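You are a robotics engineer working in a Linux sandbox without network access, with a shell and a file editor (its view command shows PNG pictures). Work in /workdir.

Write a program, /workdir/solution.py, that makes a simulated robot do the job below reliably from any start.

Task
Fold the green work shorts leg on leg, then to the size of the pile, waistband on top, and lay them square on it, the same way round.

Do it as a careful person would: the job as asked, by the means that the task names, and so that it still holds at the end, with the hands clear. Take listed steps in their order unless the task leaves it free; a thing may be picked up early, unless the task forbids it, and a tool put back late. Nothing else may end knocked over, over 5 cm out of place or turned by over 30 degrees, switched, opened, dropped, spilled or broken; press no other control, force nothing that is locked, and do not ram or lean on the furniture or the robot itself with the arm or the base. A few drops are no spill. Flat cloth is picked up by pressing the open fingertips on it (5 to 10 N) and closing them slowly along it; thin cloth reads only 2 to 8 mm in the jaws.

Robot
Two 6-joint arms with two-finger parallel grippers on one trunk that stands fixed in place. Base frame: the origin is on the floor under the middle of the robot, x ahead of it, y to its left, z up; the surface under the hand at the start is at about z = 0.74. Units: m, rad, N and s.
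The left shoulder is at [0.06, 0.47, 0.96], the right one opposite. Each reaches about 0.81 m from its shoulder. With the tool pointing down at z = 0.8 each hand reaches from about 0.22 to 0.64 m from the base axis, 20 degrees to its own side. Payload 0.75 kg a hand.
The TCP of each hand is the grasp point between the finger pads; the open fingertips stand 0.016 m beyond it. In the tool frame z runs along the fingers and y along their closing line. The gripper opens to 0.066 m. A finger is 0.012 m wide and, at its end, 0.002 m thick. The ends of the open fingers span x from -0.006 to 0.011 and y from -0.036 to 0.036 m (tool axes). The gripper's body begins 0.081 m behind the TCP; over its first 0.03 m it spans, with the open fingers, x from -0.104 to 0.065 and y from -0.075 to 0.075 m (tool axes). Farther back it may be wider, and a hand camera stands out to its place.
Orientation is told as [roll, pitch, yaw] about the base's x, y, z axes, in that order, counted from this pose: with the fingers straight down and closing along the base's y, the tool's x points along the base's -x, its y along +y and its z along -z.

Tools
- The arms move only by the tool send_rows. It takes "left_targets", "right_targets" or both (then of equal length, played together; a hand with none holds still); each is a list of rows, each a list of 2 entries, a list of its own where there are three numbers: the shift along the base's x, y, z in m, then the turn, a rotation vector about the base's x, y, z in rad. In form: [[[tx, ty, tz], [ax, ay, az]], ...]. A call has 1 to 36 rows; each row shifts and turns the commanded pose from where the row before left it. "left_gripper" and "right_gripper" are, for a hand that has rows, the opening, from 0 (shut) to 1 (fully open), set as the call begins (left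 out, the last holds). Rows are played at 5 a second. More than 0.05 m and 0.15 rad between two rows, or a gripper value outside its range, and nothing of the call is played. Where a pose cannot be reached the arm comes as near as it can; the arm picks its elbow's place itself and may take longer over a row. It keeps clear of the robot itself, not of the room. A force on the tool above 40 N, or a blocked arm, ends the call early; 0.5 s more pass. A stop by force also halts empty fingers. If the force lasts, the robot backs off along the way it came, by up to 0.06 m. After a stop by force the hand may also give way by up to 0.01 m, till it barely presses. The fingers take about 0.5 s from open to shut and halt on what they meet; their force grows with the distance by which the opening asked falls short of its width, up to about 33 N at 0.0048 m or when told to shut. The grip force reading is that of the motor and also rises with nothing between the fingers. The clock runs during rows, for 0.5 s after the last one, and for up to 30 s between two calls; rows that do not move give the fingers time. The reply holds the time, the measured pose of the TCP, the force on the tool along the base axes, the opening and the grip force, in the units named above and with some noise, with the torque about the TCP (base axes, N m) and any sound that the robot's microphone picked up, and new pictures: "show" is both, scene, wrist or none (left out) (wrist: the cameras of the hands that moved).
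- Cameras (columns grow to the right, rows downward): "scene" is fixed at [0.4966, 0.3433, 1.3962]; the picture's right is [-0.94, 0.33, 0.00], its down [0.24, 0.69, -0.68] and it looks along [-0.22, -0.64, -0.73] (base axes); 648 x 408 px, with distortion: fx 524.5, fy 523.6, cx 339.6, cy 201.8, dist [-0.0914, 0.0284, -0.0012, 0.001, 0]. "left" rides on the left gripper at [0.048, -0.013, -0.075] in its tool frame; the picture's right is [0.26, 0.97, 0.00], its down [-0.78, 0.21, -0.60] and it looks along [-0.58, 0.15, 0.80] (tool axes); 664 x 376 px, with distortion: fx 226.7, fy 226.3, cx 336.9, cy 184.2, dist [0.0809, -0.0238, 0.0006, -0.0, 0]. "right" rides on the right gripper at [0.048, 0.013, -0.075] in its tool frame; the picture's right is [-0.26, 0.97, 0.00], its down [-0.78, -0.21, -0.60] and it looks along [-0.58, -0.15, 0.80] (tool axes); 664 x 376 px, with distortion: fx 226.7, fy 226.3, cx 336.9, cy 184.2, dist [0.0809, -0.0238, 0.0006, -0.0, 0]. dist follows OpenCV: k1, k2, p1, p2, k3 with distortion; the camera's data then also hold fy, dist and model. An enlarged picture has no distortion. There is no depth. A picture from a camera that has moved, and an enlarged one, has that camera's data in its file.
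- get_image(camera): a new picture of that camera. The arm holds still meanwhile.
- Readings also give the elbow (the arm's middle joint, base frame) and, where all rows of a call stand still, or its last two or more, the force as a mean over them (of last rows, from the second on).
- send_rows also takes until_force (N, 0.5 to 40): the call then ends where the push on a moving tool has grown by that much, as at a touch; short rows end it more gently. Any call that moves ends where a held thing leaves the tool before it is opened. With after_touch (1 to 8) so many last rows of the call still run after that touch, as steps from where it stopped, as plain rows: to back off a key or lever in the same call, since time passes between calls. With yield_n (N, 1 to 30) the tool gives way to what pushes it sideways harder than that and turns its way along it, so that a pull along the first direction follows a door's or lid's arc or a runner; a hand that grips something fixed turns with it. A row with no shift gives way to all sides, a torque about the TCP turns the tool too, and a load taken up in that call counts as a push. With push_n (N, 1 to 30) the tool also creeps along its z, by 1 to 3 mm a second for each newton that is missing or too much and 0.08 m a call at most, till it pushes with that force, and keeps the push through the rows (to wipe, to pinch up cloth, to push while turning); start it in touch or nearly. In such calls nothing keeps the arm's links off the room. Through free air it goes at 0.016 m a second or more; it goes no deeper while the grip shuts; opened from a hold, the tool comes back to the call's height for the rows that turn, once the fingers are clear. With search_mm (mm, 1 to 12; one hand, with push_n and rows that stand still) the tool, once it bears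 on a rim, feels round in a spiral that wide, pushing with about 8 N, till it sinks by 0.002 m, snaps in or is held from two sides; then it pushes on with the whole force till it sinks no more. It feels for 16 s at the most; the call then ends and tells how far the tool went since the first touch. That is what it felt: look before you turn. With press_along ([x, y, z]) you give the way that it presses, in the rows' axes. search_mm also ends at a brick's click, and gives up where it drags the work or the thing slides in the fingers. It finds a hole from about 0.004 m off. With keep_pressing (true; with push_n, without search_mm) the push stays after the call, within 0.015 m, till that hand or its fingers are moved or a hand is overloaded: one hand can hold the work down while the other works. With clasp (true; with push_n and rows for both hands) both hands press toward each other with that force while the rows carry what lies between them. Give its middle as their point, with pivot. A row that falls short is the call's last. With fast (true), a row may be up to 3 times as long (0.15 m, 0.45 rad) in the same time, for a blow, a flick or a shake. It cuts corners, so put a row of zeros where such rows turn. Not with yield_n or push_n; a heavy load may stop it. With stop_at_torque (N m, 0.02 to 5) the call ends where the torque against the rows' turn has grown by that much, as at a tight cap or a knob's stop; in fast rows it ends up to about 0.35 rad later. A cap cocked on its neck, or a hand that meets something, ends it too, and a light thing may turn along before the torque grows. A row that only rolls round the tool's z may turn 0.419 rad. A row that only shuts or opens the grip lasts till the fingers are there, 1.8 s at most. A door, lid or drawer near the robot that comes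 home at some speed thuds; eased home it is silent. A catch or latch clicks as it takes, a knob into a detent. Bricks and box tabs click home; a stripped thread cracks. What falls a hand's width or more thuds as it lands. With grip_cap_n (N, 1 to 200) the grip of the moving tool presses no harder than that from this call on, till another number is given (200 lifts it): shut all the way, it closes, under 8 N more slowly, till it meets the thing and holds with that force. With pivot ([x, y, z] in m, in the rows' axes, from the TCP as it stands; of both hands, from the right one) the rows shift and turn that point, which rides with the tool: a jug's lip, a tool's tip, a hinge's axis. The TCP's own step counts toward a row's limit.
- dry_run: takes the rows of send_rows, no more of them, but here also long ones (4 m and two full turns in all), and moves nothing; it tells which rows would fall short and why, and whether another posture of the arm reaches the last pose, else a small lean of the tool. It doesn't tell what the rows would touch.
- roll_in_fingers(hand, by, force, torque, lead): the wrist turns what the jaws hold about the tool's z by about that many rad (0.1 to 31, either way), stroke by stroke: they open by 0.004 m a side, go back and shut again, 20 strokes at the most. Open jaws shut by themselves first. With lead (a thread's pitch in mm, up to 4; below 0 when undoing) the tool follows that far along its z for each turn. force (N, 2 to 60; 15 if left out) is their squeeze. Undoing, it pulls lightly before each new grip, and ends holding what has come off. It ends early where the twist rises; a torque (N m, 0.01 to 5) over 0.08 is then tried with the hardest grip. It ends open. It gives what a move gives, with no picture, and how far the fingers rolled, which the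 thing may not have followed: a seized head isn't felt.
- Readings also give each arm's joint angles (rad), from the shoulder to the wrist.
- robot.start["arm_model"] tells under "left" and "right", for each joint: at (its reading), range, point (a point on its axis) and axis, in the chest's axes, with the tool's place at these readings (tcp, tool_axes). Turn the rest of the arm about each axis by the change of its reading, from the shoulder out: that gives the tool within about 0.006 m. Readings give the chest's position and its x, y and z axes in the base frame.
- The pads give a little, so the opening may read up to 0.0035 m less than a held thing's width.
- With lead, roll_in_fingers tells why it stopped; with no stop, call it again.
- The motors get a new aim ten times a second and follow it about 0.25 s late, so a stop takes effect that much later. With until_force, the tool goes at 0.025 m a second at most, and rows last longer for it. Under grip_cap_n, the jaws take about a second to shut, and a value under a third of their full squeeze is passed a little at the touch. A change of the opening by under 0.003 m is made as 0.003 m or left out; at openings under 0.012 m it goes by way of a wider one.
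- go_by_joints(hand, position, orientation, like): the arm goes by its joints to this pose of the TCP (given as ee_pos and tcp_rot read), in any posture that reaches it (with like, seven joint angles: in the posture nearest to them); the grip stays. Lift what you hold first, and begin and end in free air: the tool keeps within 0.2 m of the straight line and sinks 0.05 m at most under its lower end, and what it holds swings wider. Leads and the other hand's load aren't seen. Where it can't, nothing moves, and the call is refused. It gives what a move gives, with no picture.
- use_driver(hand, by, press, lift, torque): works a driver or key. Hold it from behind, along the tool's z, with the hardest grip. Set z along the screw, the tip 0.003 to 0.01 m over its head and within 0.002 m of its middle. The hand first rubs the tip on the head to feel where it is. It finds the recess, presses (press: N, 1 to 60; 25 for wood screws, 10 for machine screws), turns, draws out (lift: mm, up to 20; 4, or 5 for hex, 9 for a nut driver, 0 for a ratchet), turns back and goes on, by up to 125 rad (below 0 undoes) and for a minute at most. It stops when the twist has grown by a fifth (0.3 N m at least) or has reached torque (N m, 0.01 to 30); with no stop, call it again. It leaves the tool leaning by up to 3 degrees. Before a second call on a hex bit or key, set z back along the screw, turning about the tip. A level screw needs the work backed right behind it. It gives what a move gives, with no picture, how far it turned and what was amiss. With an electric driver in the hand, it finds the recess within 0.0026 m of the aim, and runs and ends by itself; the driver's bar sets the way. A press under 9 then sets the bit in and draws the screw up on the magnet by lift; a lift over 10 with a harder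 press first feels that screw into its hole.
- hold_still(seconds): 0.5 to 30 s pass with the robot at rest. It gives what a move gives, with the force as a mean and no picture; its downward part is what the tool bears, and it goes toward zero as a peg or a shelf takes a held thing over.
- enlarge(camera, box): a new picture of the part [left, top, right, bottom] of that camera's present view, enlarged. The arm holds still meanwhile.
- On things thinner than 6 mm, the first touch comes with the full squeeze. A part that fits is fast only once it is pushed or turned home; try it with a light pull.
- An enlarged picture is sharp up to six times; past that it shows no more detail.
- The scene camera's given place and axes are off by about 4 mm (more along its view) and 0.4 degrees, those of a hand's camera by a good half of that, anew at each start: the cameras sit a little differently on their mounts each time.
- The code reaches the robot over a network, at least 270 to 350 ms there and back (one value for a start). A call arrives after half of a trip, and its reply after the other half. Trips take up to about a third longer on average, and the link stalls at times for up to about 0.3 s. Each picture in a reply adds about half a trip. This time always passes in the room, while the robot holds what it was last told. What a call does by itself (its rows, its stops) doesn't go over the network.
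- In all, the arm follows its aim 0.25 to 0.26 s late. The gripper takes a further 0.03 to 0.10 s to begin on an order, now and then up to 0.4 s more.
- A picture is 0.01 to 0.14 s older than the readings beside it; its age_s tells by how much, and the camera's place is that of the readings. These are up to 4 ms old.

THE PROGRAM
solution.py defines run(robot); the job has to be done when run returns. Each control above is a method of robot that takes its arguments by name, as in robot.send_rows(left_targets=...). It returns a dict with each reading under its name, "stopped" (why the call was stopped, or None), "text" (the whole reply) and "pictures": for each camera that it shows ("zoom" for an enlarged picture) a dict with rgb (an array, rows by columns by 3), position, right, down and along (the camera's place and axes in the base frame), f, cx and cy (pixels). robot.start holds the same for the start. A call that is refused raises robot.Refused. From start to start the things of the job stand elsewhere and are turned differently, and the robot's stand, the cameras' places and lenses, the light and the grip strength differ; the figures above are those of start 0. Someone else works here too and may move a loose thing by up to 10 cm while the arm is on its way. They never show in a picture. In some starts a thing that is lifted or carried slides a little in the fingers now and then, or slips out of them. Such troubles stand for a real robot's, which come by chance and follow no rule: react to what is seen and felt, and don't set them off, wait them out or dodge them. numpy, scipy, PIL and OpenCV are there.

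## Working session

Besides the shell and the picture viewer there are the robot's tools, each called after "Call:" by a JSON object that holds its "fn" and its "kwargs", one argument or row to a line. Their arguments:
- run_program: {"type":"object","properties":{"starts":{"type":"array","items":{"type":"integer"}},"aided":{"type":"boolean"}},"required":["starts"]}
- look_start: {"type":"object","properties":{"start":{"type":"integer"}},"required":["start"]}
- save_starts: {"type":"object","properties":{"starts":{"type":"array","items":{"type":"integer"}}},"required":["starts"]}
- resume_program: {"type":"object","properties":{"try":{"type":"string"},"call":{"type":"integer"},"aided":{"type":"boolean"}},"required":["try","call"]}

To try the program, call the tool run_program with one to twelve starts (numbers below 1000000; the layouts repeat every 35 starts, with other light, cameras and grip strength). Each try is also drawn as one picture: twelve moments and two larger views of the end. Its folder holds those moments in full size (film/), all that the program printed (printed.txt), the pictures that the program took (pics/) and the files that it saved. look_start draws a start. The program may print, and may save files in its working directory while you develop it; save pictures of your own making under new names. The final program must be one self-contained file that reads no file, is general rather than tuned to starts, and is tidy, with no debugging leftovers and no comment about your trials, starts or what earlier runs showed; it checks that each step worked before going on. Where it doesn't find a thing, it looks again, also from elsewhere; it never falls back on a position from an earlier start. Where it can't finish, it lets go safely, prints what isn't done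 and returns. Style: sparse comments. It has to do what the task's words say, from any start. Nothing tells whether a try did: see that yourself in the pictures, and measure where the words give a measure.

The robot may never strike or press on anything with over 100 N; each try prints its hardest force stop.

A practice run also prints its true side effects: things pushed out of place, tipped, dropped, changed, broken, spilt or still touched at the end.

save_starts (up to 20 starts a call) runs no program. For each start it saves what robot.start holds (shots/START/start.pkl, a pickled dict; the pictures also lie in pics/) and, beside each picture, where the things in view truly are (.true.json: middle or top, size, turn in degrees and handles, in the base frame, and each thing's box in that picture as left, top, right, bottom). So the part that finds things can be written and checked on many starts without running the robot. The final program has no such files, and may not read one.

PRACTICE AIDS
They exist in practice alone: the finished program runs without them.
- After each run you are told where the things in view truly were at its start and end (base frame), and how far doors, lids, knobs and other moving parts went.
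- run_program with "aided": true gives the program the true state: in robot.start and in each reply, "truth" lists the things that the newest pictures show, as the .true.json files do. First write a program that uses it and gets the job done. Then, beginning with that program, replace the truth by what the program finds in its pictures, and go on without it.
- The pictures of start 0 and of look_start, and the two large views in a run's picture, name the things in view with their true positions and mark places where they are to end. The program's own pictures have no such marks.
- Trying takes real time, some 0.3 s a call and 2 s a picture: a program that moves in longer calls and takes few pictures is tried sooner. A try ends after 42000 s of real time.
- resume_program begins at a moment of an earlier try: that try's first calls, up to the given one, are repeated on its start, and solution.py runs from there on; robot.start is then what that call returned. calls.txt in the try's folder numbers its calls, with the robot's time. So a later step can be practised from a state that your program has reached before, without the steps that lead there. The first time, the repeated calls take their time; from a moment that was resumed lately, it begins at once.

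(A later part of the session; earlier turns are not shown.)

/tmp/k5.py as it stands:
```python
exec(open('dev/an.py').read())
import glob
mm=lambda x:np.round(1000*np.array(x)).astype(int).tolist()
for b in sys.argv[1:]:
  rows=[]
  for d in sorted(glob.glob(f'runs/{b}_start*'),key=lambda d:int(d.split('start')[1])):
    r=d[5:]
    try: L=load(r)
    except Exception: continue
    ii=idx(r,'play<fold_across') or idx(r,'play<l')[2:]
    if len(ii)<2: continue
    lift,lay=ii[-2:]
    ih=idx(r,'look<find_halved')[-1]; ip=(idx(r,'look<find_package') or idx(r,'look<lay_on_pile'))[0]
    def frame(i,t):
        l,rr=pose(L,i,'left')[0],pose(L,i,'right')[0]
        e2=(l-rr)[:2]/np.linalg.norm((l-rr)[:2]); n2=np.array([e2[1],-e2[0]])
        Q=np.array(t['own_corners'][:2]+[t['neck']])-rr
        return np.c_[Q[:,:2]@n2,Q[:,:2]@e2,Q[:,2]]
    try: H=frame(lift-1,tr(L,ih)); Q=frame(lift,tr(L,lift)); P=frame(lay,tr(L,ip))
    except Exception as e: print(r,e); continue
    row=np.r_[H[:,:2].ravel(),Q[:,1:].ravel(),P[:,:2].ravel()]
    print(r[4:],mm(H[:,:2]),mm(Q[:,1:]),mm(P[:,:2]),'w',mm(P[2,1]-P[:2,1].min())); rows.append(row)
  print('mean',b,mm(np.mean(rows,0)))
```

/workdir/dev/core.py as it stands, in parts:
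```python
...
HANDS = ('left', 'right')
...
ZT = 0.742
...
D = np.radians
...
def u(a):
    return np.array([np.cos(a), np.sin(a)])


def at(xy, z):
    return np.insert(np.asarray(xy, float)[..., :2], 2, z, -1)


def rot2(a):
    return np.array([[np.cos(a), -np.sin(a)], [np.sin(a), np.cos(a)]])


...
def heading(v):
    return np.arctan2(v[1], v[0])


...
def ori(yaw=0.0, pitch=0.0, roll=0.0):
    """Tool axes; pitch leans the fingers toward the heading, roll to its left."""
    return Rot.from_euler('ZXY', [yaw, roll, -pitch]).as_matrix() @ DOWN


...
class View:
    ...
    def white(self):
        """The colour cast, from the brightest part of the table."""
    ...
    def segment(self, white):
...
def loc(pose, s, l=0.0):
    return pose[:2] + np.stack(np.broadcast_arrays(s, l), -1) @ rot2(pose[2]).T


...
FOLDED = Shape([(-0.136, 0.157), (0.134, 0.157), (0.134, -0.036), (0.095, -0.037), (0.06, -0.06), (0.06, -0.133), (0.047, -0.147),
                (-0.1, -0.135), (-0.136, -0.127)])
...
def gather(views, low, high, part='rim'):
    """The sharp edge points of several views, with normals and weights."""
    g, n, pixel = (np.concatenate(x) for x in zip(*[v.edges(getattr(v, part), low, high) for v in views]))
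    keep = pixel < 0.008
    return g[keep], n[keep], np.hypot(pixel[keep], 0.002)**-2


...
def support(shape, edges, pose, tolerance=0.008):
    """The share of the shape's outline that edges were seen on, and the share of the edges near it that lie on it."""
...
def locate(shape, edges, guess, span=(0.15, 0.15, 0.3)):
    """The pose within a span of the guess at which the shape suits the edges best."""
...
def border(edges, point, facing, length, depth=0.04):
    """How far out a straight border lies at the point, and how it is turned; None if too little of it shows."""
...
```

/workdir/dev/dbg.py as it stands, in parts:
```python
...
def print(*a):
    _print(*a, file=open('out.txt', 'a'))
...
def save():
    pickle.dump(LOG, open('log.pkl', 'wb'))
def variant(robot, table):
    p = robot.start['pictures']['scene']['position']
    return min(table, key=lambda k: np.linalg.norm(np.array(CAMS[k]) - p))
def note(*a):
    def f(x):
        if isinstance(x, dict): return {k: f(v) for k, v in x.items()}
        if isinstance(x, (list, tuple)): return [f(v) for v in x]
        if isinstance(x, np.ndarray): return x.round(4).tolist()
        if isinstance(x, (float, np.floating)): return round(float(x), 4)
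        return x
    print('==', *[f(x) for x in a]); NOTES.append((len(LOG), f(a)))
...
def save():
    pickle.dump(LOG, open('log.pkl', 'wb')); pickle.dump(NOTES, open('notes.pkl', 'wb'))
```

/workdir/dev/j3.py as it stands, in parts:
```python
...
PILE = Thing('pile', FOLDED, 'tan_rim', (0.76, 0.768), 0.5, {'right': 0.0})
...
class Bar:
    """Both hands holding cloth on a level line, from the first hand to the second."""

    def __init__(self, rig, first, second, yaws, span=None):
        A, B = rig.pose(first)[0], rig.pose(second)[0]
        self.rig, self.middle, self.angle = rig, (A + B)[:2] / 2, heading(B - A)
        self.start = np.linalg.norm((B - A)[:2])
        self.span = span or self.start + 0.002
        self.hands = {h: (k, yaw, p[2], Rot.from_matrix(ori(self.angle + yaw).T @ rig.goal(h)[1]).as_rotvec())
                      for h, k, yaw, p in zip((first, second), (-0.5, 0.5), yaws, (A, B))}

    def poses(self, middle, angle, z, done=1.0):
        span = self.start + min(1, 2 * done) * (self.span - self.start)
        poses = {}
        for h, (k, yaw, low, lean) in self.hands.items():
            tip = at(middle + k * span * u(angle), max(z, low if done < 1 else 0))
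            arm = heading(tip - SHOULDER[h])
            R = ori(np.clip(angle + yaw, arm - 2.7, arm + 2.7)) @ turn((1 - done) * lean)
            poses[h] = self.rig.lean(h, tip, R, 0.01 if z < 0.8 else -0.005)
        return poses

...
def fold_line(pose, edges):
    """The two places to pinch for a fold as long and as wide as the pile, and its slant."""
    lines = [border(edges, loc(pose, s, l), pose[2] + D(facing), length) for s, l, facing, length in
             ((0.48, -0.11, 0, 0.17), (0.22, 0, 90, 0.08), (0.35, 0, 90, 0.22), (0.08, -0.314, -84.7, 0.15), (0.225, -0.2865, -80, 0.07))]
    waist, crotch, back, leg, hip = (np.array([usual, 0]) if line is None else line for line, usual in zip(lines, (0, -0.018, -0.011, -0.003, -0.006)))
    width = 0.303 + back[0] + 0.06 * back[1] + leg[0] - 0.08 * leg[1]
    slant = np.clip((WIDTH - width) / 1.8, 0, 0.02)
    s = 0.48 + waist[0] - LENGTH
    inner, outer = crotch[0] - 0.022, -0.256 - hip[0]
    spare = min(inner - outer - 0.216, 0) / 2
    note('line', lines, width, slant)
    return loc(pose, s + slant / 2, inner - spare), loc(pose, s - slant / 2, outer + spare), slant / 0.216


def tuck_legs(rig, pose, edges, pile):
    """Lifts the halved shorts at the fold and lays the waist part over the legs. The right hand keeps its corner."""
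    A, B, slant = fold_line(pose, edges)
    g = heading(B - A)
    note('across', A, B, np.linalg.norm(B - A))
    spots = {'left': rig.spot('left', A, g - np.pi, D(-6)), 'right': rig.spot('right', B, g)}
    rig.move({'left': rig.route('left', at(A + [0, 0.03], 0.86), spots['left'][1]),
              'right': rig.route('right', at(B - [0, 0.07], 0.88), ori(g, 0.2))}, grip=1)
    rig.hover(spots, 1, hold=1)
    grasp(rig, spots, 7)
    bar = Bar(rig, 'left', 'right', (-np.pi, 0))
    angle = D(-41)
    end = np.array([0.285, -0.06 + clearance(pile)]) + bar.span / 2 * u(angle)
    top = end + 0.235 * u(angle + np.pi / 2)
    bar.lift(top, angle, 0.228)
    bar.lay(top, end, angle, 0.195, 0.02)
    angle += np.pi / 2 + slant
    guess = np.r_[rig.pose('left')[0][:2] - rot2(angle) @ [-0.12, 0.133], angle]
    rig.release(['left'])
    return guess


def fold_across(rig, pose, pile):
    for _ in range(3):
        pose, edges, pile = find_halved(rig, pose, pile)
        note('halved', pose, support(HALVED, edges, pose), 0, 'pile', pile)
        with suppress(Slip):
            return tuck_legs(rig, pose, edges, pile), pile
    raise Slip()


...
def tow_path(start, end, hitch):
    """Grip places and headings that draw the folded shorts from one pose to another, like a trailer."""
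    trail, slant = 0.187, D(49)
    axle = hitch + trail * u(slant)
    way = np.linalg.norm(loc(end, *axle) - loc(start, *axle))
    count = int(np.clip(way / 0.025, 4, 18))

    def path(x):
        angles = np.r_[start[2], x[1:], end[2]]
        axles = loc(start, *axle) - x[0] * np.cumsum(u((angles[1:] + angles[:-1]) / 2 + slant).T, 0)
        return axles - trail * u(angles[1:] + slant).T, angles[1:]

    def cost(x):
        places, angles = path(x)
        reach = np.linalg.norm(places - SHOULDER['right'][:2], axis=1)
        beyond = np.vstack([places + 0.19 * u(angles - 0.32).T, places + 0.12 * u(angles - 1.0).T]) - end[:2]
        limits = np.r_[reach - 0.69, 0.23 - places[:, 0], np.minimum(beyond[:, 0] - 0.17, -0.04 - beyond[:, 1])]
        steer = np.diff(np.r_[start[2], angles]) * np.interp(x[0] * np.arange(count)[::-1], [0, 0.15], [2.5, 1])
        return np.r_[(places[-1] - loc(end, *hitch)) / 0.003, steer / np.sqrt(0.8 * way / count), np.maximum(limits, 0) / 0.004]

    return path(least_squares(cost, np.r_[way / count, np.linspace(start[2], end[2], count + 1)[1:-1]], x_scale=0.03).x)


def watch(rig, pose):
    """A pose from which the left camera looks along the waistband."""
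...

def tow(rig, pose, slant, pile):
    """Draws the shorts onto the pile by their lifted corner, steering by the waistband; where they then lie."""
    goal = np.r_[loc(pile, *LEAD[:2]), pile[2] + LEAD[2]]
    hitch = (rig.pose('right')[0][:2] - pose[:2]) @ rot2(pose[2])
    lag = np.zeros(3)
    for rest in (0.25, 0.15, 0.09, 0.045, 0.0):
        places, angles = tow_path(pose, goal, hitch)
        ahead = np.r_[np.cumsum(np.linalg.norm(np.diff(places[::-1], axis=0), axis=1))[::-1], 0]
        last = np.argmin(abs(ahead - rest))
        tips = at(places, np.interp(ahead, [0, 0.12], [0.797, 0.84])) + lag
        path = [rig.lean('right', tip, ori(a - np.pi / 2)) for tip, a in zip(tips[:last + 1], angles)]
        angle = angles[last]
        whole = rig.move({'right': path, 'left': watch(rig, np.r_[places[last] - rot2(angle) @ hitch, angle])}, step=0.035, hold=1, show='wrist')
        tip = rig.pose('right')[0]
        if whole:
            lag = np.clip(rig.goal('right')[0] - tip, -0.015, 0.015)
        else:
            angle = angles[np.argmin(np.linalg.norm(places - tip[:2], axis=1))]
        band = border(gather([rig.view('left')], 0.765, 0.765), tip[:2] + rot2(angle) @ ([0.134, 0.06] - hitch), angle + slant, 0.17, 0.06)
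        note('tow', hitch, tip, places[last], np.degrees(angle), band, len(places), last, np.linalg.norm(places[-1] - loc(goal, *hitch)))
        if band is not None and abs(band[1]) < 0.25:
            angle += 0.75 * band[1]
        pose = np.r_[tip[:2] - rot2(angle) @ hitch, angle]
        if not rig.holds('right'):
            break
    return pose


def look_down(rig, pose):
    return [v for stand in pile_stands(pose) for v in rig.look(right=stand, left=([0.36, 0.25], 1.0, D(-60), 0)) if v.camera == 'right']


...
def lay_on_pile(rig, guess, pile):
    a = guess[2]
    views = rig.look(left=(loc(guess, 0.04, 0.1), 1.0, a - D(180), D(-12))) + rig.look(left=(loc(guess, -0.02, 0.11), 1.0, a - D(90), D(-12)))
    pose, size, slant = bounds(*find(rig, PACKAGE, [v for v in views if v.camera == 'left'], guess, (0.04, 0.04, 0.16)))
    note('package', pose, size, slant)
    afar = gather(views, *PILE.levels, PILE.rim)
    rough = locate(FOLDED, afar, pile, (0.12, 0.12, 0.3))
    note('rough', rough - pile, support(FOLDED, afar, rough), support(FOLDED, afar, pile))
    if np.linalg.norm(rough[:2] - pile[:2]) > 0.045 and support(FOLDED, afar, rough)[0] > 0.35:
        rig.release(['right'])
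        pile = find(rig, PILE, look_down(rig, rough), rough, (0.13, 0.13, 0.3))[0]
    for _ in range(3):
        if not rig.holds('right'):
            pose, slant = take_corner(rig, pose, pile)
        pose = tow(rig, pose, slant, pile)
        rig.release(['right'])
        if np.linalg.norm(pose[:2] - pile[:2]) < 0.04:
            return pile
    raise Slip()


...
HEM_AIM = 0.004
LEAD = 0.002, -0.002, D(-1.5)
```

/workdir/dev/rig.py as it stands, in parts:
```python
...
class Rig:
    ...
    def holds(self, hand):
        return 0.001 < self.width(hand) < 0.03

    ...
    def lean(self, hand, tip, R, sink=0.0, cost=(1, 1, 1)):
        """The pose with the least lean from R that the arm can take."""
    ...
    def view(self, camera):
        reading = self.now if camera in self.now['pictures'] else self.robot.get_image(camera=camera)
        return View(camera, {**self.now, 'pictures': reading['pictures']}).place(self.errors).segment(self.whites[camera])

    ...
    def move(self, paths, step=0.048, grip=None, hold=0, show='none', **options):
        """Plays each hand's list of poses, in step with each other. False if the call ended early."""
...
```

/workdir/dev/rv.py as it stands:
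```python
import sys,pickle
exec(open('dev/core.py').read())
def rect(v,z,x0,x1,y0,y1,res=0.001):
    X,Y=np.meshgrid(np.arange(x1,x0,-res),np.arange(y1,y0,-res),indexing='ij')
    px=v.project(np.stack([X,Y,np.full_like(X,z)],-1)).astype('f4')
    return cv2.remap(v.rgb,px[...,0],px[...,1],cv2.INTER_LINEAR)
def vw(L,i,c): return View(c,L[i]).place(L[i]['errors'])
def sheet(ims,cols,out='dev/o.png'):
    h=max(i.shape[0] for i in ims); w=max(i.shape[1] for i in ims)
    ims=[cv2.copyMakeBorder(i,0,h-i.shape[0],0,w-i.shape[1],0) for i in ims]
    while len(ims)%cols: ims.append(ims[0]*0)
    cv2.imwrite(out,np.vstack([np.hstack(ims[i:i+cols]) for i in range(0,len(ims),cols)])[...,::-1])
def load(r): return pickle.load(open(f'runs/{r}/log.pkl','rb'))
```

```bash
cd /workdir; cp dev/j3.py dev/j4.py; python3 - <<'E'
s=open('dev/core.py').read()
s=s.replace("keep = pixel < 0.008","keep = pixel < 0.01")
open('dev/core.py','w').write(s)
s=open('dev/j4.py').read()
def rep(a,b):
    global s
    assert s.count(a)==1,(a,s.count(a))
    s=s.replace(a,b)
rep('''    """Both hands holding cloth on a level line, from the first hand to the second."""

    def __init__(self, rig, first, second, yaws, span=None):
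        A, B = rig.pose(first)[0], rig.pose(second)[0]
        self.rig, self.middle, self.angle = rig, (A + B)[:2] / 2, heading(B - A)''','''    """Both hands holding cloth on a line, from the first hand to the second, which is aimed higher by the given share."""

    def __init__(self, rig, first, second, yaws, span=None, higher=0.0):
        A, B = rig.pose(first)[0], rig.pose(second)[0]
        self.rig, self.middle, self.angle, self.higher = rig, (A + B)[:2] / 2, heading(B - A), higher''')
rep('''max(z, low if done < 1 else 0))''','''max(z + (k > 0) * self.higher * (z - ZT), low if done < 1 else 0))''')
rep('''    bar = Bar(rig, 'left', 'right', (-np.pi, 0))''','''    bar = Bar(rig, 'left', 'right', (-np.pi, 0), higher=HIGHER)''')
rep('''np.clip((WIDTH - width) / 1.8, 0, 0.02)''','''np.clip((WIDTH - width) / 1.8, 0, 0.03)''')
rep('''    trail, slant = 0.187, D(49)
''','''    trail, slant = 0.165, heading(-hitch) + D(4.5)
''')
a=s.index('def tow(rig'); b=s.index('def look_down')
s=s[:a]+'''def follow(pile, views, tolerance):
    """The pile's pose anew, if the views show that it was moved."""
    edges = gather(views, 0.761, 0.761, PILE.rim)
    seen = locate(FOLDED, edges, pile, (0.12, 0.12, 0.3))
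    gain = support(FOLDED, edges, seen)[0] - support(FOLDED, edges, pile)[0]
    note('follow', seen - pile, gain, support(FOLDED, edges, seen)[0])
    return seen if gain > 0.12 and np.linalg.norm((seen - pile) * [1, 1, 0.15]) > tolerance else pile


def tow(rig, pose, slant, pile):
    """Draws the shorts onto the pile by their lifted corner, steering by the waistband; where both then lie."""
    hitch = (rig.pose('right')[0][:2] - pose[:2]) @ rot2(pose[2])
    lag = np.zeros(3)
    for rest, trust in ((0.25, 0.9), (0.15, 0.8), (0.09, 0.3), (0.045, 0.3), (0.0, 0.3)):
        goal = np.r_[loc(pile, *LEAD[:2]), pile[2] + LEAD[2]]
        places, angles = tow_path(pose, goal, hitch)
        ahead = np.r_[np.cumsum(np.linalg.norm(np.diff(places[::-1], axis=0), axis=1))[::-1], 0]
        last = np.argmin(abs(ahead - rest))
        tips = at(places, np.interp(ahead, [0, 0.12], [0.797, 0.84])) + lag
        path = [rig.lean('right', tip, ori(a - np.pi / 2)) for tip, a in zip(tips[:last + 1], angles)]
        angle = angles[last]
        whole = rig.move({'right': path, 'left': watch(rig, np.r_[places[last] - rot2(angle) @ hitch, angle])}, step=0.035, hold=1, show='wrist')
        tip, views = rig.pose('right')[0], [rig.view(h) for h in HANDS]
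        if whole:
            lag = np.clip(rig.goal('right')[0] - tip, -0.015, 0.015)
        else:
            angle = angles[np.argmin(np.linalg.norm(places - tip[:2], axis=1))]
        band = border(gather(views[:1], 0.77, 0.77), tip[:2] + rot2(angle) @ ([0.12, 0.06] - hitch), angle + slant, 0.17, 0.06)
        note('tow', hitch, tip, places[last], np.degrees(angle), band, len(places), last, np.linalg.norm(places[-1] - loc(goal, *hitch)))
        # Lifting the corner draws the waistband's near end back.
        if band is not None and abs(band[1]) < 0.3:
            angle += trust * (band[1] + D(3))
        pose = np.r_[tip[:2] - rot2(angle) @ hitch, angle]
        if rest > 0.1:
            pile = follow(pile, views, 0.025)
        if not rig.holds('right'):
            break
    return pose, pile


'''+s[b:]
a=s.index("    afar = gather("); b=s.index("    for _ in range(3):\n        if not rig.holds('right'):")
s=s[:a]+"    pile = follow(pile, views, 0.055)\n"+s[b:]
rep("        pose = tow(rig, pose, slant, pile)","        pose, pile = tow(rig, pose, slant, pile)")
rep("LEAD = 0.002, -0.002, D(-1.5)","LEAD = -0.001, 0.004, D(0.5)\nHIGHER = 0.11")
open('dev/j4.py','w').write(s)
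E
cat > dev/w2.py <<'E'

_run = run
def run(robot):
    global HIGHER, WIDTH
    table = {}
    for v, starts in (((0.11, 0.311), (19, 3, 28)), ((0.2, 0.311), (31, 6, 17)), ((0.11, 0.325), (0, 7, 1)), ((0.2, 0.325), (8, 9, 11))):
        table.update({n: v for n in starts})
    HIGHER, WIDTH = table[variant(robot, table)]
    note('variant', HIGHER, WIDTH)
    try:
        _run(robot)
    finally:
        save()
E
python3 dev/build.py dev/core.py dev/rig.py dev/dbg.py dev/j4.py dev/w2.py; cat /tmp/f5.py; cat dev/fake.py
```

```text
import sys; sys.path.insert(0,'dev')
from fake import *
src=open('solution.py').read()
VERB=len(sys.argv)==2
class Refused(Exception): pass
Fake.Refused=Refused
for s in sys.argv[1:]:
    g={}; exec(src,g); D=np.radians
    g['save']=lambda:None; g['print']=lambda *a:print(*a) if (VERB and not str(a[0]).startswith('    T')) or (len(a)>1 and a[1] in('tow','reach')) or len(a)==1 and a[0][:3] in('Not','The') else None
    g['seam']=lambda v,q,l:(q,1); g['hem_edge']=lambda *a:-0.015; g['bare_beside']=lambda *a:0
    P={'0':[.515,-.634,-.175],'33':[.36,-.44,.17],'31':[.438,-.55,D(-16)],'19':[.611,-.426,D(-8)],'8':[.36,-.56,D(0)],'7':[.44,-.54,.37]}
    def survey(rig):
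        p=np.array([.22,.04,0]); g['locate']=lambda sh,e,q,sp=0:q; g['refine']=lambda sh,e,q:q; g['border']=lambda *a:None; g['support']=lambda *a:(1,1)
        g['bounds']=lambda q,e:(q,np.array([.274,.31]),0.); return p,np.array(P[s])
    g['survey']=survey
    f=Fake(g,s); g['run'](f); print('   t',f.t)
import sys, pickle, json, glob, numpy as np
from scipy.spatial.transform import Rotation as Rot
class Fake:
    def __init__(s, g, start, hook=None):
        s.g=g; s.hook=hook
        s.start=pickle.load(open(f'shots/{start}/start.pkl','rb'))
        s.start['truth']=json.load(open(glob.glob(f'shots/{start}/pics/*scene.true.json')[0]))['things']
        s.st=dict(s.start); s.t=0
    def send_rows(s, **k):
        g=s.g; st=dict(s.st); P={}
        for h in ('left','right'):
            p=np.array(st[h+'_ee_pos']); R=g['tool'](st,h)[1]; P[h]=[]
            for d,r in k.get(h+'_targets',[]):
                assert np.linalg.norm(d)<=0.05 and np.linalg.norm(r)<=0.15,(d,r)
                p=p+d; R=Rot.from_rotvec(r).as_matrix()@R; P[h].append(p)
                e=g['strain'](h,p+R@g['TIP'],R)
                if e.max()>0.0085 or e[1:].max()>0.004: print('   !!',h,p,g['angs'](R),e)
            if not P[h]: P[h]=[p]
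            st[h+'_ee_pos']=p.tolist(); st[h+'_tcp_rot']=Rot.from_matrix(R@g['DOWN']).as_euler('xyz').tolist()
            if h+'_gripper' in k: st[h+'_width']=max(0.004,0.066*k[h+'_gripper'])
        n=max(len(P[h]) for h in P)
        dm=min(np.linalg.norm(P['left'][min(i,len(P['left'])-1)]-P['right'][min(i,len(P['right'])-1)]) for i in range(n))
        if dm<0.22: print('   !! hands',dm)
        s.t+=0.2*n+0.9; st['t']=round(s.t,1); st['stopped']=None; st['text']=''
        s.st=st; return st
    def put(s, pose, folded=False):
        loc=s.g['loc']; t=dict(s.st['truth'][0]); t['neck']=list(loc(pose,.478))+[0]
        t['own_corners']=[list(loc(pose,a,-abs(b) if folded else b))+[0] for a,b in ((0,.317),(0,-.317),(.476,-.197),(.476,.197))]
        s.st['truth']=[t]
    def get_image(s, camera): return s.st
```

```bash
cd /workdir; sed -i "s/^src=open('solution.py').read()/src=open('solution.py').read().replace('max(stayed) < 0.5','True')/" /tmp/f5.py; sed -i "s/f=Fake(g,s); g\['run'\](f)/f=Fake(g,s); g['variant']=lambda r,t:8; g['run'](f)/" /tmp/f5.py; python3 /tmp/f5.py 19 0 33 31 8 7 2>&1 | cut -c1-170 | grep -v "== tow" | head -50
```

```text
== reach [0.0, 0.0] [0.2598, 0.0512] 0.6377
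   !! hands 0.2141643362250727
   !! hands 0.21432169480467006
   !! hands 0.21469717668131433
   !! hands 0.21469717668131433
   !! hands 0.21469717668131433
   !! hands 0.21469717668131433
   !! hands 0.21600816156638983
The shorts lie folded on the pile.
   t 109.39999999999998
== reach [0.0, 0.0] [0.2598, 0.0512] 0.6377
   !! right [ 0.4921 -0.6298  1.0627] [ -9.8 -15.5  -0.6] [0.0039 0.     0.     0.     0.0041 0.     0.     0.    ]
   !! right [ 0.4921 -0.6298  1.0627] [ -9.8 -15.5  -0.6] [0.0039 0.     0.     0.     0.0041 0.     0.     0.    ]
   !! hands 0.21542640932577178
   !! hands 0.2155250459840955
   !! hands 0.215782894788899
   !! hands 0.215782894788899
   !! hands 0.215782894788899
   !! hands 0.215782894788899
   !! hands 0.2169874728852169
   !! right [ 0.4921 -0.6298  1.0627] [ -9.8 -15.5  -0.6] [0.0039 0.     0.     0.     0.0041 0.     0.     0.    ]
   !! right [ 0.4921 -0.6298  1.0627] [ -9.8 -15.5  -0.6] [0.0039 0.     0.     0.     0.0041 0.     0.     0.    ]
The shorts lie folded on the pile.
   t 109.79999999999998
== reach [0.0, 0.0] [0.2598, 0.0512] 0.6377
   !! hands 0.21442114732277662
   !! hands 0.21453235194606066
   !! hands 0.21481560302627922
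   !! hands 0.21481560302627922
   !! hands 0.21481560302627922
   !! hands 0.21481560302627922
   !! hands 0.21612202076560114
The shorts lie folded on the pile.
   t 107.19999999999997
== reach [0.0, 0.0] [0.2598, 0.0512] 0.6377
   !! hands 0.21542640932577178
   !! hands 0.2155250459840955
   !! hands 0.215782894788899
   !! hands 0.215782894788899
   !! hands 0.215782894788899
   !! hands 0.215782894788899
   !! hands 0.2169874728852169
The shorts lie folded on the pile.
   t 109.99999999999997
== reach [0.0, 0.0] [0.2598, 0.0512] 0.6377
   !! hands 0.21542640932577178
   !! hands 0.2155250459840955
   !! hands 0.215782894788899
   !! hands 0.215782894788899
   !! hands 0.215782894788899
```

```bash
cd /workdir; rm /tmp/pe.pkl; cat > /tmp/m5.py <<'E'
exec(open('dev/an.py').read())
mm=lambda x:np.round(1000*np.array(x)).astype(int).tolist()
DATA=pickle.load(open('/tmp/tow3.pkl','rb'))
rng=np.random.default_rng(0)
for d in DATA:
    L=load(d['r']); W={c:vw(L,0,c).white() for c in ('left','right')}; pile=d['pile']; o=[]
    for s in d['st'][:2]:
        e=gather([vw(L,s['i'],c).segment(W[c]) for c in W],0.761,0.761,'tan_rim')
        for prior in (pile,pile+np.r_[0.06*u(rng.uniform(0,6.3)),rng.normal()*0.08]):
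            p=locate(FOLDED,e,prior,(0.12,0.12,0.3))
            o.append((mm(np.linalg.norm((p-pile)*[1,1,.15])),int(100*(support(FOLDED,e,p)[0]-support(FOLDED,e,prior)[0]))))
    print(d['r'],*o)
E
python3 /tmp/m5.py
```

```text
019_start0 (13, 22) (13, 38) (7, 2) (7, 22)
019_start5 (9, 11) (9, 11) (11, 6) (10, 24)
019_start15 (4, 0) (4, 30) (7, 0) (7, 26)
019_start22 (3, 0) (3, 31) (9, 0) (9, 34)
019_start23 (1, 0) (1, 34) (9, 0) (9, 36)
019_start24 (7, 2) (7, 19) (4, 0) (4, 30)
019_start25 (5, -3) (4, 18) (11, 12) (11, 30)
019_start27 (4, 1) (5, 35) (7, 0) (7, 32)
019_start29 (7, 3) (7, 35) (7, 0) (7, 20)
019_start30 (8, 0) (8, 26) (11, 0) (11, 30)
019_start32 (6, 5) (6, 33) (10, 1) (10, 31)
021_start2 (25, -2) (27, 16) (14, -4) (14, 8)
021_start4 (8, 0) (8, 32) (6, 0) (6, 24)
021_start8 (6, 0) (6, 32) (7, 0) (7, 40)
021_start10 (5, 0) (5, 28) (17, -1) (17, 28)
021_start12 (4, 0) (4, 36) (8, 8) (8, 31)
021_start13 (6, 2) (6, 21) (9, 0) (9, 22)
021_start16 (14, -1) (14, 20) (8, -10) (8, 19)
021_start19 (8, 7) (8, 18) (3, 0) (3, 36)
021_start31 (7, 0) (7, 23) (7, 0) (7, 30)
021_start33 (17, 5) (17, 11) (8, 1) (8, 20)
021_start34 (8, 5) (8, 36) (7, 1) (7, 34)
```

Call:
{"fn": "run_program", "kwargs": {
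  "starts": [19,3,28,31,6,17,0,7,1,8,9,11],
  "aided": true
}}

```text
start 19: the program ran to its end; ended at 150 s after 62 calls; force stops 0; side effects: none; picture: runs/022_start19/film.png
truly, at the start (base frame, m): green work shorts middle [0.518, 0.12, 0.743], its own corners (two of the hem, then the upper outer ends) [[0.28, 0.437, 0.746], [0.28, -0.197, 0.746], [0.76, -0.079, 0.747], [0.759, 0.314, 0.751]], the middle of its top edge [0.76, 0.12, 0.742], 100% lying open
truly, at the end (base frame, m): green work shorts middle [0.593, -0.4, 0.782], its own corners (two of the hem, then the upper outer ends) [[0.675, -0.557, 0.781], [0.644, -0.545, 0.773], [0.741, -0.469, 0.794], [0.734, -0.47, 0.774]], the middle of its top edge [0.755, -0.294, 0.776], 31% lying open; folded work shorts middle [0.611, -0.426, 0.764], turned -98.0 degrees; folded work shorts middle [0.594, -0.417, 0.748], turned -100.0 degrees; laundry detergent middle [0.85, -0.57, 0.881], turned -82.0 degrees

start 3: the program ran to its end; ended at 140 s after 66 calls; force stops 0; side effects: none; picture: runs/022_start3/film.png
truly, at the start (base frame, m): green work shorts middle [0.418, 0.02, 0.743], its own corners (two of the hem, then the upper outer ends) [[0.18, 0.337, 0.746], [0.18, -0.297, 0.746], [0.659, -0.179, 0.747], [0.659, 0.214, 0.751]], the middle of its top edge [0.66, 0.02, 0.742], 100% lying open
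truly, at the end (base frame, m): green work shorts middle [0.477, -0.512, 0.782], its own corners (two of the hem, then the upper outer ends) [[0.539, -0.682, 0.788], [0.508, -0.692, 0.77], [0.631, -0.563, 0.794], [0.628, -0.565, 0.774]], the middle of its top edge [0.635, -0.386, 0.779], 32% lying open; folded work shorts middle [0.49, -0.528, 0.764], turned -92.0 degrees; folded work shorts middle [0.47, -0.527, 0.748], turned -94.0 degrees; laundry detergent middle [0.75, -0.67, 0.881], turned -82.0 degrees

start 28: the program ran to its end; ended at 143 s after 61 calls; force stops 0; side effects: none; picture: runs/022_start28/film.png
truly, at the start (base frame, m): green work shorts middle [0.47, 0.022, 0.743], its own corners (two of the hem, then the upper outer ends) [[0.234, 0.341, 0.747], [0.23, -0.293, 0.747], [0.71, -0.178, 0.747], [0.712, 0.215, 0.751]], the middle of its top edge [0.712, 0.02, 0.742], 100% lying open; folded work shorts middle [0.352, -0.577, 0.764], turned -97.0 degrees; folded work shorts middle [0.334, -0.568, 0.748], turned -99.0 degrees
truly, at the end (base frame, m): green work shorts middle [0.333, -0.558, 0.782], its own corners (two of the hem, then the upper outer ends) [[0.406, -0.717, 0.781], [0.373, -0.728, 0.773], [0.484, -0.621, 0.793], [0.469, -0.631, 0.775]], the middle of its top edge [0.493, -0.451, 0.774], 31% lying open; folded work shorts middle [0.352, -0.577, 0.764], turned -97.0 degrees; folded work shorts middle [0.334, -0.568, 0.748], turned -99.0 degrees

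start 31: the program ran to its end; ended at 142 s after 65 calls; force stops 0; side effects: none; picture: runs/022_start31/film.png
truly, at the start (base frame, m): green work shorts middle [0.418, 0.02, 0.743], its own corners (two of the hem, then the upper outer ends) [[0.18, 0.337, 0.746], [0.18, -0.297, 0.746], [0.659, -0.179, 0.747], [0.659, 0.214, 0.751]], the middle of its top edge [0.66, 0.02, 0.742], 100% lying open; folded work shorts middle [0.438, -0.55, 0.764], turned -106.0 degrees; folded work shorts middle [0.428, -0.535, 0.748], turned -109.0 degrees
truly, at the end (base frame, m): green work shorts middle [0.429, -0.509, 0.782], its own corners (two of the hem, then the upper outer ends) [[0.453, -0.688, 0.79], [0.43, -0.702, 0.774], [0.567, -0.598, 0.782], [0.569, -0.571, 0.774]], the middle of its top edge [0.603, -0.409, 0.783], 31% lying open; folded work shorts middle [0.438, -0.55, 0.764], turned -106.0 degrees; folded work shorts middle [0.428, -0.535, 0.748], turned -109.0 degrees; lid middle [0.75, -0.67, 1.006], turned -82.0 degrees; laundry detergent middle [0.75, -0.67, 0.881], turned -82.0 degrees

start 6: the program ran to its end; ended at 140 s after 64 calls; force stops 0; side effects: none; picture: runs/022_start6/film.png
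truly, at the start (base frame, m): green work shorts middle [0.418, 0.02, 0.743], its own corners (two of the hem, then the upper outer ends) [[0.18, 0.337, 0.746], [0.18, -0.297, 0.746], [0.66, -0.178, 0.747], [0.659, 0.215, 0.751]], the middle of its top edge [0.66, 0.02, 0.742], 100% lying open
truly, at the end (base frame, m): green work shorts middle [0.474, -0.484, 0.783], its own corners (two of the hem, then the upper outer ends) [[0.538, -0.654, 0.788], [0.512, -0.652, 0.773], [0.628, -0.544, 0.79], [0.614, -0.549, 0.776]], the middle of its top edge [0.632, -0.368, 0.777], 31% lying open; folded work shorts middle [0.485, -0.502, 0.764], turned -95.0 degrees; folded work shorts middle [0.466, -0.496, 0.748], turned -97.0 degrees; laundry detergent middle [0.75, -0.67, 0.881], turned -82.0 degrees

start 17: the program ran to its end; ended at 137 s after 61 calls; force stops 0; side effects: none; picture: runs/022_start17/film.png
truly, at the start (base frame, m): green work shorts middle [0.518, 0.12, 0.743], its own corners (two of the hem, then the upper outer ends) [[0.28, 0.437, 0.746], [0.28, -0.197, 0.746], [0.76, -0.079, 0.747], [0.759, 0.314, 0.751]], the middle of its top edge [0.76, 0.12, 0.742], 100% lying open
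truly, at the end (base frame, m): green work shorts middle [0.454, -0.402, 0.783], its own corners (two of the hem, then the upper outer ends) [[0.54, -0.558, 0.783], [0.514, -0.568, 0.773], [0.602, -0.463, 0.79], [0.592, -0.47, 0.779]], the middle of its top edge [0.603, -0.284, 0.781], 30% lying open; folded work shorts middle [0.472, -0.42, 0.764], turned -92.0 degrees; folded work shorts middle [0.452, -0.419, 0.748], turned -94.0 degrees

start 0: the program ran to its end; ended at 147 s after 61 calls; force stops 0; side effects: none; picture: runs/022_start0/film.png
truly, at the start (base frame, m): green work shorts middle [0.468, -0.08, 0.743], its own corners (two of the hem, then the upper outer ends) [[0.23, 0.237, 0.746], [0.23, -0.397, 0.746], [0.709, -0.279, 0.747], [0.709, 0.114, 0.751]], the middle of its top edge [0.71, -0.08, 0.742], 100% lying open
truly, at the end (base frame, m): green work shorts middle [0.496, -0.612, 0.782], its own corners (two of the hem, then the upper outer ends) [[0.556, -0.785, 0.785], [0.528, -0.788, 0.773], [0.638, -0.684, 0.794], [0.634, -0.681, 0.774]], the middle of its top edge [0.661, -0.505, 0.777], 31% lying open; folded work shorts middle [0.515, -0.634, 0.764], turned -100.0 degrees; folded work shorts middle [0.5, -0.624, 0.748], turned -102.0 degrees; laundry detergent middle [0.8, -0.77, 0.881], turned -82.0 degrees

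start 7: the program ran to its end; ended at 139 s after 65 calls; force stops 0; side effects: none; picture: runs/022_start7/film.png
truly, at the start (base frame, m): green work shorts middle [0.418, 0.02, 0.743], its own corners (two of the hem, then the upper outer ends) [[0.18, 0.337, 0.746], [0.18, -0.297, 0.746], [0.659, -0.179, 0.747], [0.659, 0.214, 0.751]], the middle of its top edge [0.66, 0.02, 0.742], 100% lying open
truly, at the end (base frame, m): green work shorts middle [0.413, -0.532, 0.782], its own corners (two of the hem, then the upper outer ends) [[0.552, -0.652, 0.787], [0.528, -0.669, 0.773], [0.57, -0.52, 0.792], [0.566, -0.53, 0.776]], the middle of its top edge [0.5, -0.359, 0.776], 31% lying open; folded work shorts middle [0.444, -0.537, 0.764], turned -69.0 degrees; folded work shorts middle [0.42, -0.531, 0.748], turned -71.0 degrees

start 1: the program ran to its end; ended at 140 s after 61 calls; force stops 0; side effects: none; picture: runs/022_start1/film.png
truly, at the start (base frame, m): green work shorts middle [0.468, 0.079, 0.743], its own corners (two of the hem, then the upper outer ends) [[0.223, 0.39, 0.746], [0.238, -0.244, 0.746], [0.714, -0.114, 0.747], [0.704, 0.279, 0.751]], the middle of its top edge [0.71, 0.085, 0.742], 100% lying open; folded work shorts middle [0.356, -0.491, 0.764], turned -82.0 degrees
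truly, at the end (base frame, m): green work shorts middle [0.334, -0.473, 0.782], its own corners (two of the hem, then the upper outer ends) [[0.441, -0.62, 0.79], [0.413, -0.63, 0.773], [0.49, -0.499, 0.794], [0.483, -0.508, 0.774]], the middle of its top edge [0.463, -0.329, 0.774], 31% lying open; folded work shorts middle [0.356, -0.491, 0.764], turned -82.0 degrees; folded work shorts middle [0.338, -0.49, 0.748], turned -84.0 degrees

start 8: the program ran to its end; ended at 150 s after 68 calls; force stops 0; side effects: none; picture: runs/022_start8/film.png
truly, at the start (base frame, m): green work shorts middle [0.418, 0.02, 0.743], its own corners (two of the hem, then the upper outer ends) [[0.18, 0.337, 0.746], [0.18, -0.297, 0.746], [0.659, -0.179, 0.747], [0.659, 0.214, 0.751]], the middle of its top edge [0.66, 0.02, 0.742], 100% lying open
truly, at the end (base frame, m): green work shorts middle [0.454, -0.522, 0.781], its own corners (two of the hem, then the upper outer ends) [[0.462, -0.696, 0.766], [0.426, -0.693, 0.758], [0.572, -0.631, 0.774], [0.553, -0.636, 0.756]], the middle of its top edge [0.642, -0.474, 0.772], 31% lying open; lid middle [0.75, -0.67, 1.006], turned -82.0 degrees; folded work shorts middle [0.433, -0.522, 0.764], turned -118.0 degrees; folded work shorts middle [0.446, -0.513, 0.748], turned -111.0 degrees

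start 9: the program ran to its end; ended at 150 s after 65 calls; force stops 0; side effects: none; picture: runs/022_start9/film.png
truly, at the start (base frame, m): green work shorts middle [0.418, 0.02, 0.743], its own corners (two of the hem, then the upper outer ends) [[0.18, 0.337, 0.746], [0.18, -0.297, 0.746], [0.659, -0.179, 0.747], [0.659, 0.214, 0.751]], the middle of its top edge [0.66, 0.02, 0.742], 100% lying open
truly, at the end (base frame, m): green work shorts middle [0.395, -0.512, 0.782], its own corners (two of the hem, then the upper outer ends) [[0.465, -0.682, 0.787], [0.429, -0.702, 0.773], [0.551, -0.554, 0.793], [0.543, -0.547, 0.774]], the middle of its top edge [0.539, -0.375, 0.776], 32% lying open; folded work shorts middle [0.412, -0.548, 0.764], turned -93.0 degrees; folded work shorts middle [0.392, -0.544, 0.748], turned -96.0 degrees

start 11: the program ran to its end; ended at 156 s after 66 calls; force stops 0; side effects: none; picture: runs/022_start11/film.png
truly, at the start (base frame, m): green work shorts middle [0.418, -0.03, 0.743], its own corners (two of the hem, then the upper outer ends) [[0.18, 0.287, 0.746], [0.18, -0.347, 0.746], [0.659, -0.229, 0.747], [0.659, 0.164, 0.751]], the middle of its top edge [0.66, -0.03, 0.742], 100% lying open
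truly, at the end (base frame, m): green work shorts middle [0.371, -0.541, 0.783], its own corners (two of the hem, then the upper outer ends) [[0.44, -0.706, 0.786], [0.405, -0.714, 0.773], [0.512, -0.605, 0.795], [0.509, -0.603, 0.773]], the middle of its top edge [0.528, -0.426, 0.778], 31% lying open; folded work shorts middle [0.38, -0.556, 0.764], turned -97.0 degrees; folded work shorts middle [0.362, -0.548, 0.748], turned -99.0 degrees
```

```bash
cd /workdir; python3 /tmp/h1.py 022 19 3 28 31 6 17 0 7 1 8 9 11 | sed 's/bare.*pred//' ; python3 /tmp/k8.py 022; python3 /tmp/k5.py 022 | cut -c1-200; grep -h "follow" runs/022_start8/out.txt
```

```text
19  [292, 11] pk [285, 291] hitch [-113, -95] | end [278, 284] [-8, 16] 2.8 | true [290, 286] w/f/s/o [-4, 16, -2, -29] top 0.812 pile (the folded shorts measure 0.278 by 0.284 m).
3  [294, 10] pk [283, 308] hitch [-110, -92] | end [282, 305] [0, 2] 0.2 | true [274, 312] w/f/s/o [4, -8, -9, 5] top 0.809 
28  [295, 9] pk [282, 292] hitch [-109, -94] | end [278, 295] [-6, 6] 2.2 | true [271, 297] w/f/s/o [-3, -5, -9, -11] top 0.81 
31  [290, 12] pk [276, 316] hitch [-109, -90] | end [272, 311] [-4, 23] 2.9 | true [257, 329] w/f/s/o [-2, -19, 23, -10] top 0.812 
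6  [294, 10] pk [281, 296] hitch [-106, -95] | end [278, 296] [4, 10] 0.2 | true [273, 299] w/f/s/o [7, -12, -7, -11] top 0.812 
17  [294, 10] pk [272, 298] hitch [-103, -90] | end [270, 290] [-5, 9] -0.6 | true [268, 292] w/f/s/o [-8, -2, -13, -12] top 0.815 
0  [292, 18] pk [281, 300] hitch [-118, -92] | end [272, 297] [-9, 8] 1.6 | true [264, 304] w/f/s/o [-9, -5, -4, -9] top 0.808 
7  [291, 19] pk [275, 306] hitch [-118, -94] | end [275, 296] [-12, 7] 0.3 | true [264, 305] w/f/s/o [-15, 1, -7, -5] top 0.813 
1  [295, 17] pk [278, 304] hitch [-117, -98] | end [275, 302] [-7, 8] 0.3 | true [256, 298] w/f/s/o [-7, -14, -6, -13] top 0.82 
8  [292, 19] pk [278, 305] hitch [-111, -91] | end [272, 295] [2, -2] -8.9 | true [267, 302] w/f/s/o [35, -46, -11, -4] top 0.81 le (they lie 0.003 m and -9 degrees off the pile).
9  [279, 26] pk [278, 317] hitch [-109, -91] | end [284, 315] [-6, 20] 5.0 | true [272, 332] w/f/s/o [0, -6, 21, -6] top 0.806 
11  [293, 18] pk [277, 306] hitch [-102, -92] | end [268, 299] [0, 4] 0.0 | true [264, 302] w/f/s/o [-2, -12, -10, -5] top 0.813 
mean [268, 305, 0, -9, -3, -9, 0] sd [9, 13, 12, 14, 11, 8, 3]
022_start0 -10 [[-4, -3, -6], [-2, -2, -6], [4, 3, None], [3, 3, None], [3, 2, None]]
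022_start1 8 [[3, 4, 1], [0, 1, -4], [1, 2, -3], [3, 3, -2], [2, 3, -4]]
022_start3 -2 [[-3, -3, -4], [-2, -3, -4], [1, 0, -3], [0, 0, None], [0, 0, None]]
022_start6 -5 [[-4, -4, -4], [-3, -3, -5], [2, 2, None], [2, 3, None], [1, 2, None]]
022_start7 21 [[5, 5, 4], [-1, -1, -4], [1, 1, -3], [2, 3, 0], [2, 3, None]]
022_start8 -19 [[-7, -7, -7], [4, 2, 7], [-5, -6, None], [-4, -6, -4], [-6, -6, None]]
022_start9 -4 [[5, 4, 4], [1, -1, -2], [2, 1, -5], [4, 3, None], [6, 5, None]]
022_start11 -7 [[2, 2, 2], [-5, -6, -9], [2, 1, -2], [3, 2, 1], [2, 1, None]]
022_start17 -3 [[-7, -7, -9], [-4, -4, -9], [1, 1, -2], [2, 1, 0], [0, 0, None]]
022_start19 -8 [[-10, -7, -12], [0, 3, -1], [1, 3, -4], [3, 5, 1], [4, 6, 1]]
022_start28 -7 [[5, 5, 5], [-2, -2, -4], [1, 0, -1], [2, 1, 0], [2, 1, None]]
022_start31 -17 [[-2, -2, -2], [-2, -2, -3], [1, 1, -5], [4, 4, None], [5, 4, 3]]
start0 [[-214, -31], [-200, -67], [242, 260]] [[-45, -197], [-66, -170], [244, -222]] [[181, -48], [151, -56], [234, 249]] w 305
start1 [[-223, -60], [-208, -70], [244, 249]] [[-35, -212], [-59, -181], [263, -211]] [[185, -43], [141, -55], [227, 251]] w 306
start3 [[-216, 1], [-200, -62], [251, 249]] [[-59, -180], [-76, -150], [231, -230]] [[156, -60], [123, -71], [241, 242]] w 313
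start6 [[-215, -55], [-198, -71], [248, 248]] [[-60, -193], [-70, -166], [216, -255]] [[168, -46], [134, -49], [231, 235]] w 284
start7 [[-218, -13], [-201, -64], [243, 260]] [[-42, -205], [-47, -181], [243, -231]] [[177, -44], [145, -55], [221, 255]] w 310
start8 [[-212, -8], [-192, -66], [253, 251]] [[-56, -192], [-60, -167], [213, -246]] [[165, -52], [133, -69], [245, 233]] w 302
start9 [[-218, -5], [-204, -66], [242, 253]] [[-68, -190], [-84, -165], [237, -246]] [[155, -58], [93, -74], [222, 244]] w 318
start11 [[-209, -30], [-195, -68], [254, 255]] [[-49, -189], [-57, -163], [209, -252]] [[162, -55], [116, -45], [237, 239]] w 294
start17 [[-223, -44], [-207, -60], [258, 243]] [[-38, -193], [-55, -166], [216, -243]] [[157, -49], [115, -48], [234, 231]] w 280
start19 [[-222, -49], [-206, -65], [250, 243]] [[-35, -203], [-50, -179], [238, -232]] [[186, -39], [150, -42], [235, 241]] w 283
start28 [[-221, -42], [-205, -63], [249, 242]] [[-42, -199], [-52, -171], [221, -233]] [[172, -45], [138, -60], [236, 233]] w 293
start31 [[-198, -38], [-200, -65], [253, 253]] [[-63, -168], [-66, -167], [239, -245]] [[155, -52], [127, -70], [224, 259]] w 329
mean 022 [-216, -31, -201, -65, 249, 250, -49, -194, -62, -169, 231, -237, 168, -49, 130, -58, 232, 243]
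== follow [0.0046, 0.0074, 0.0161] 0.1293 0.4722
== follow [0.0055, 0.001, -0.0036] 0.018 0.3842
== follow [-0.0011, -0.0024, -0.0106] 0.0018 0.3806
```

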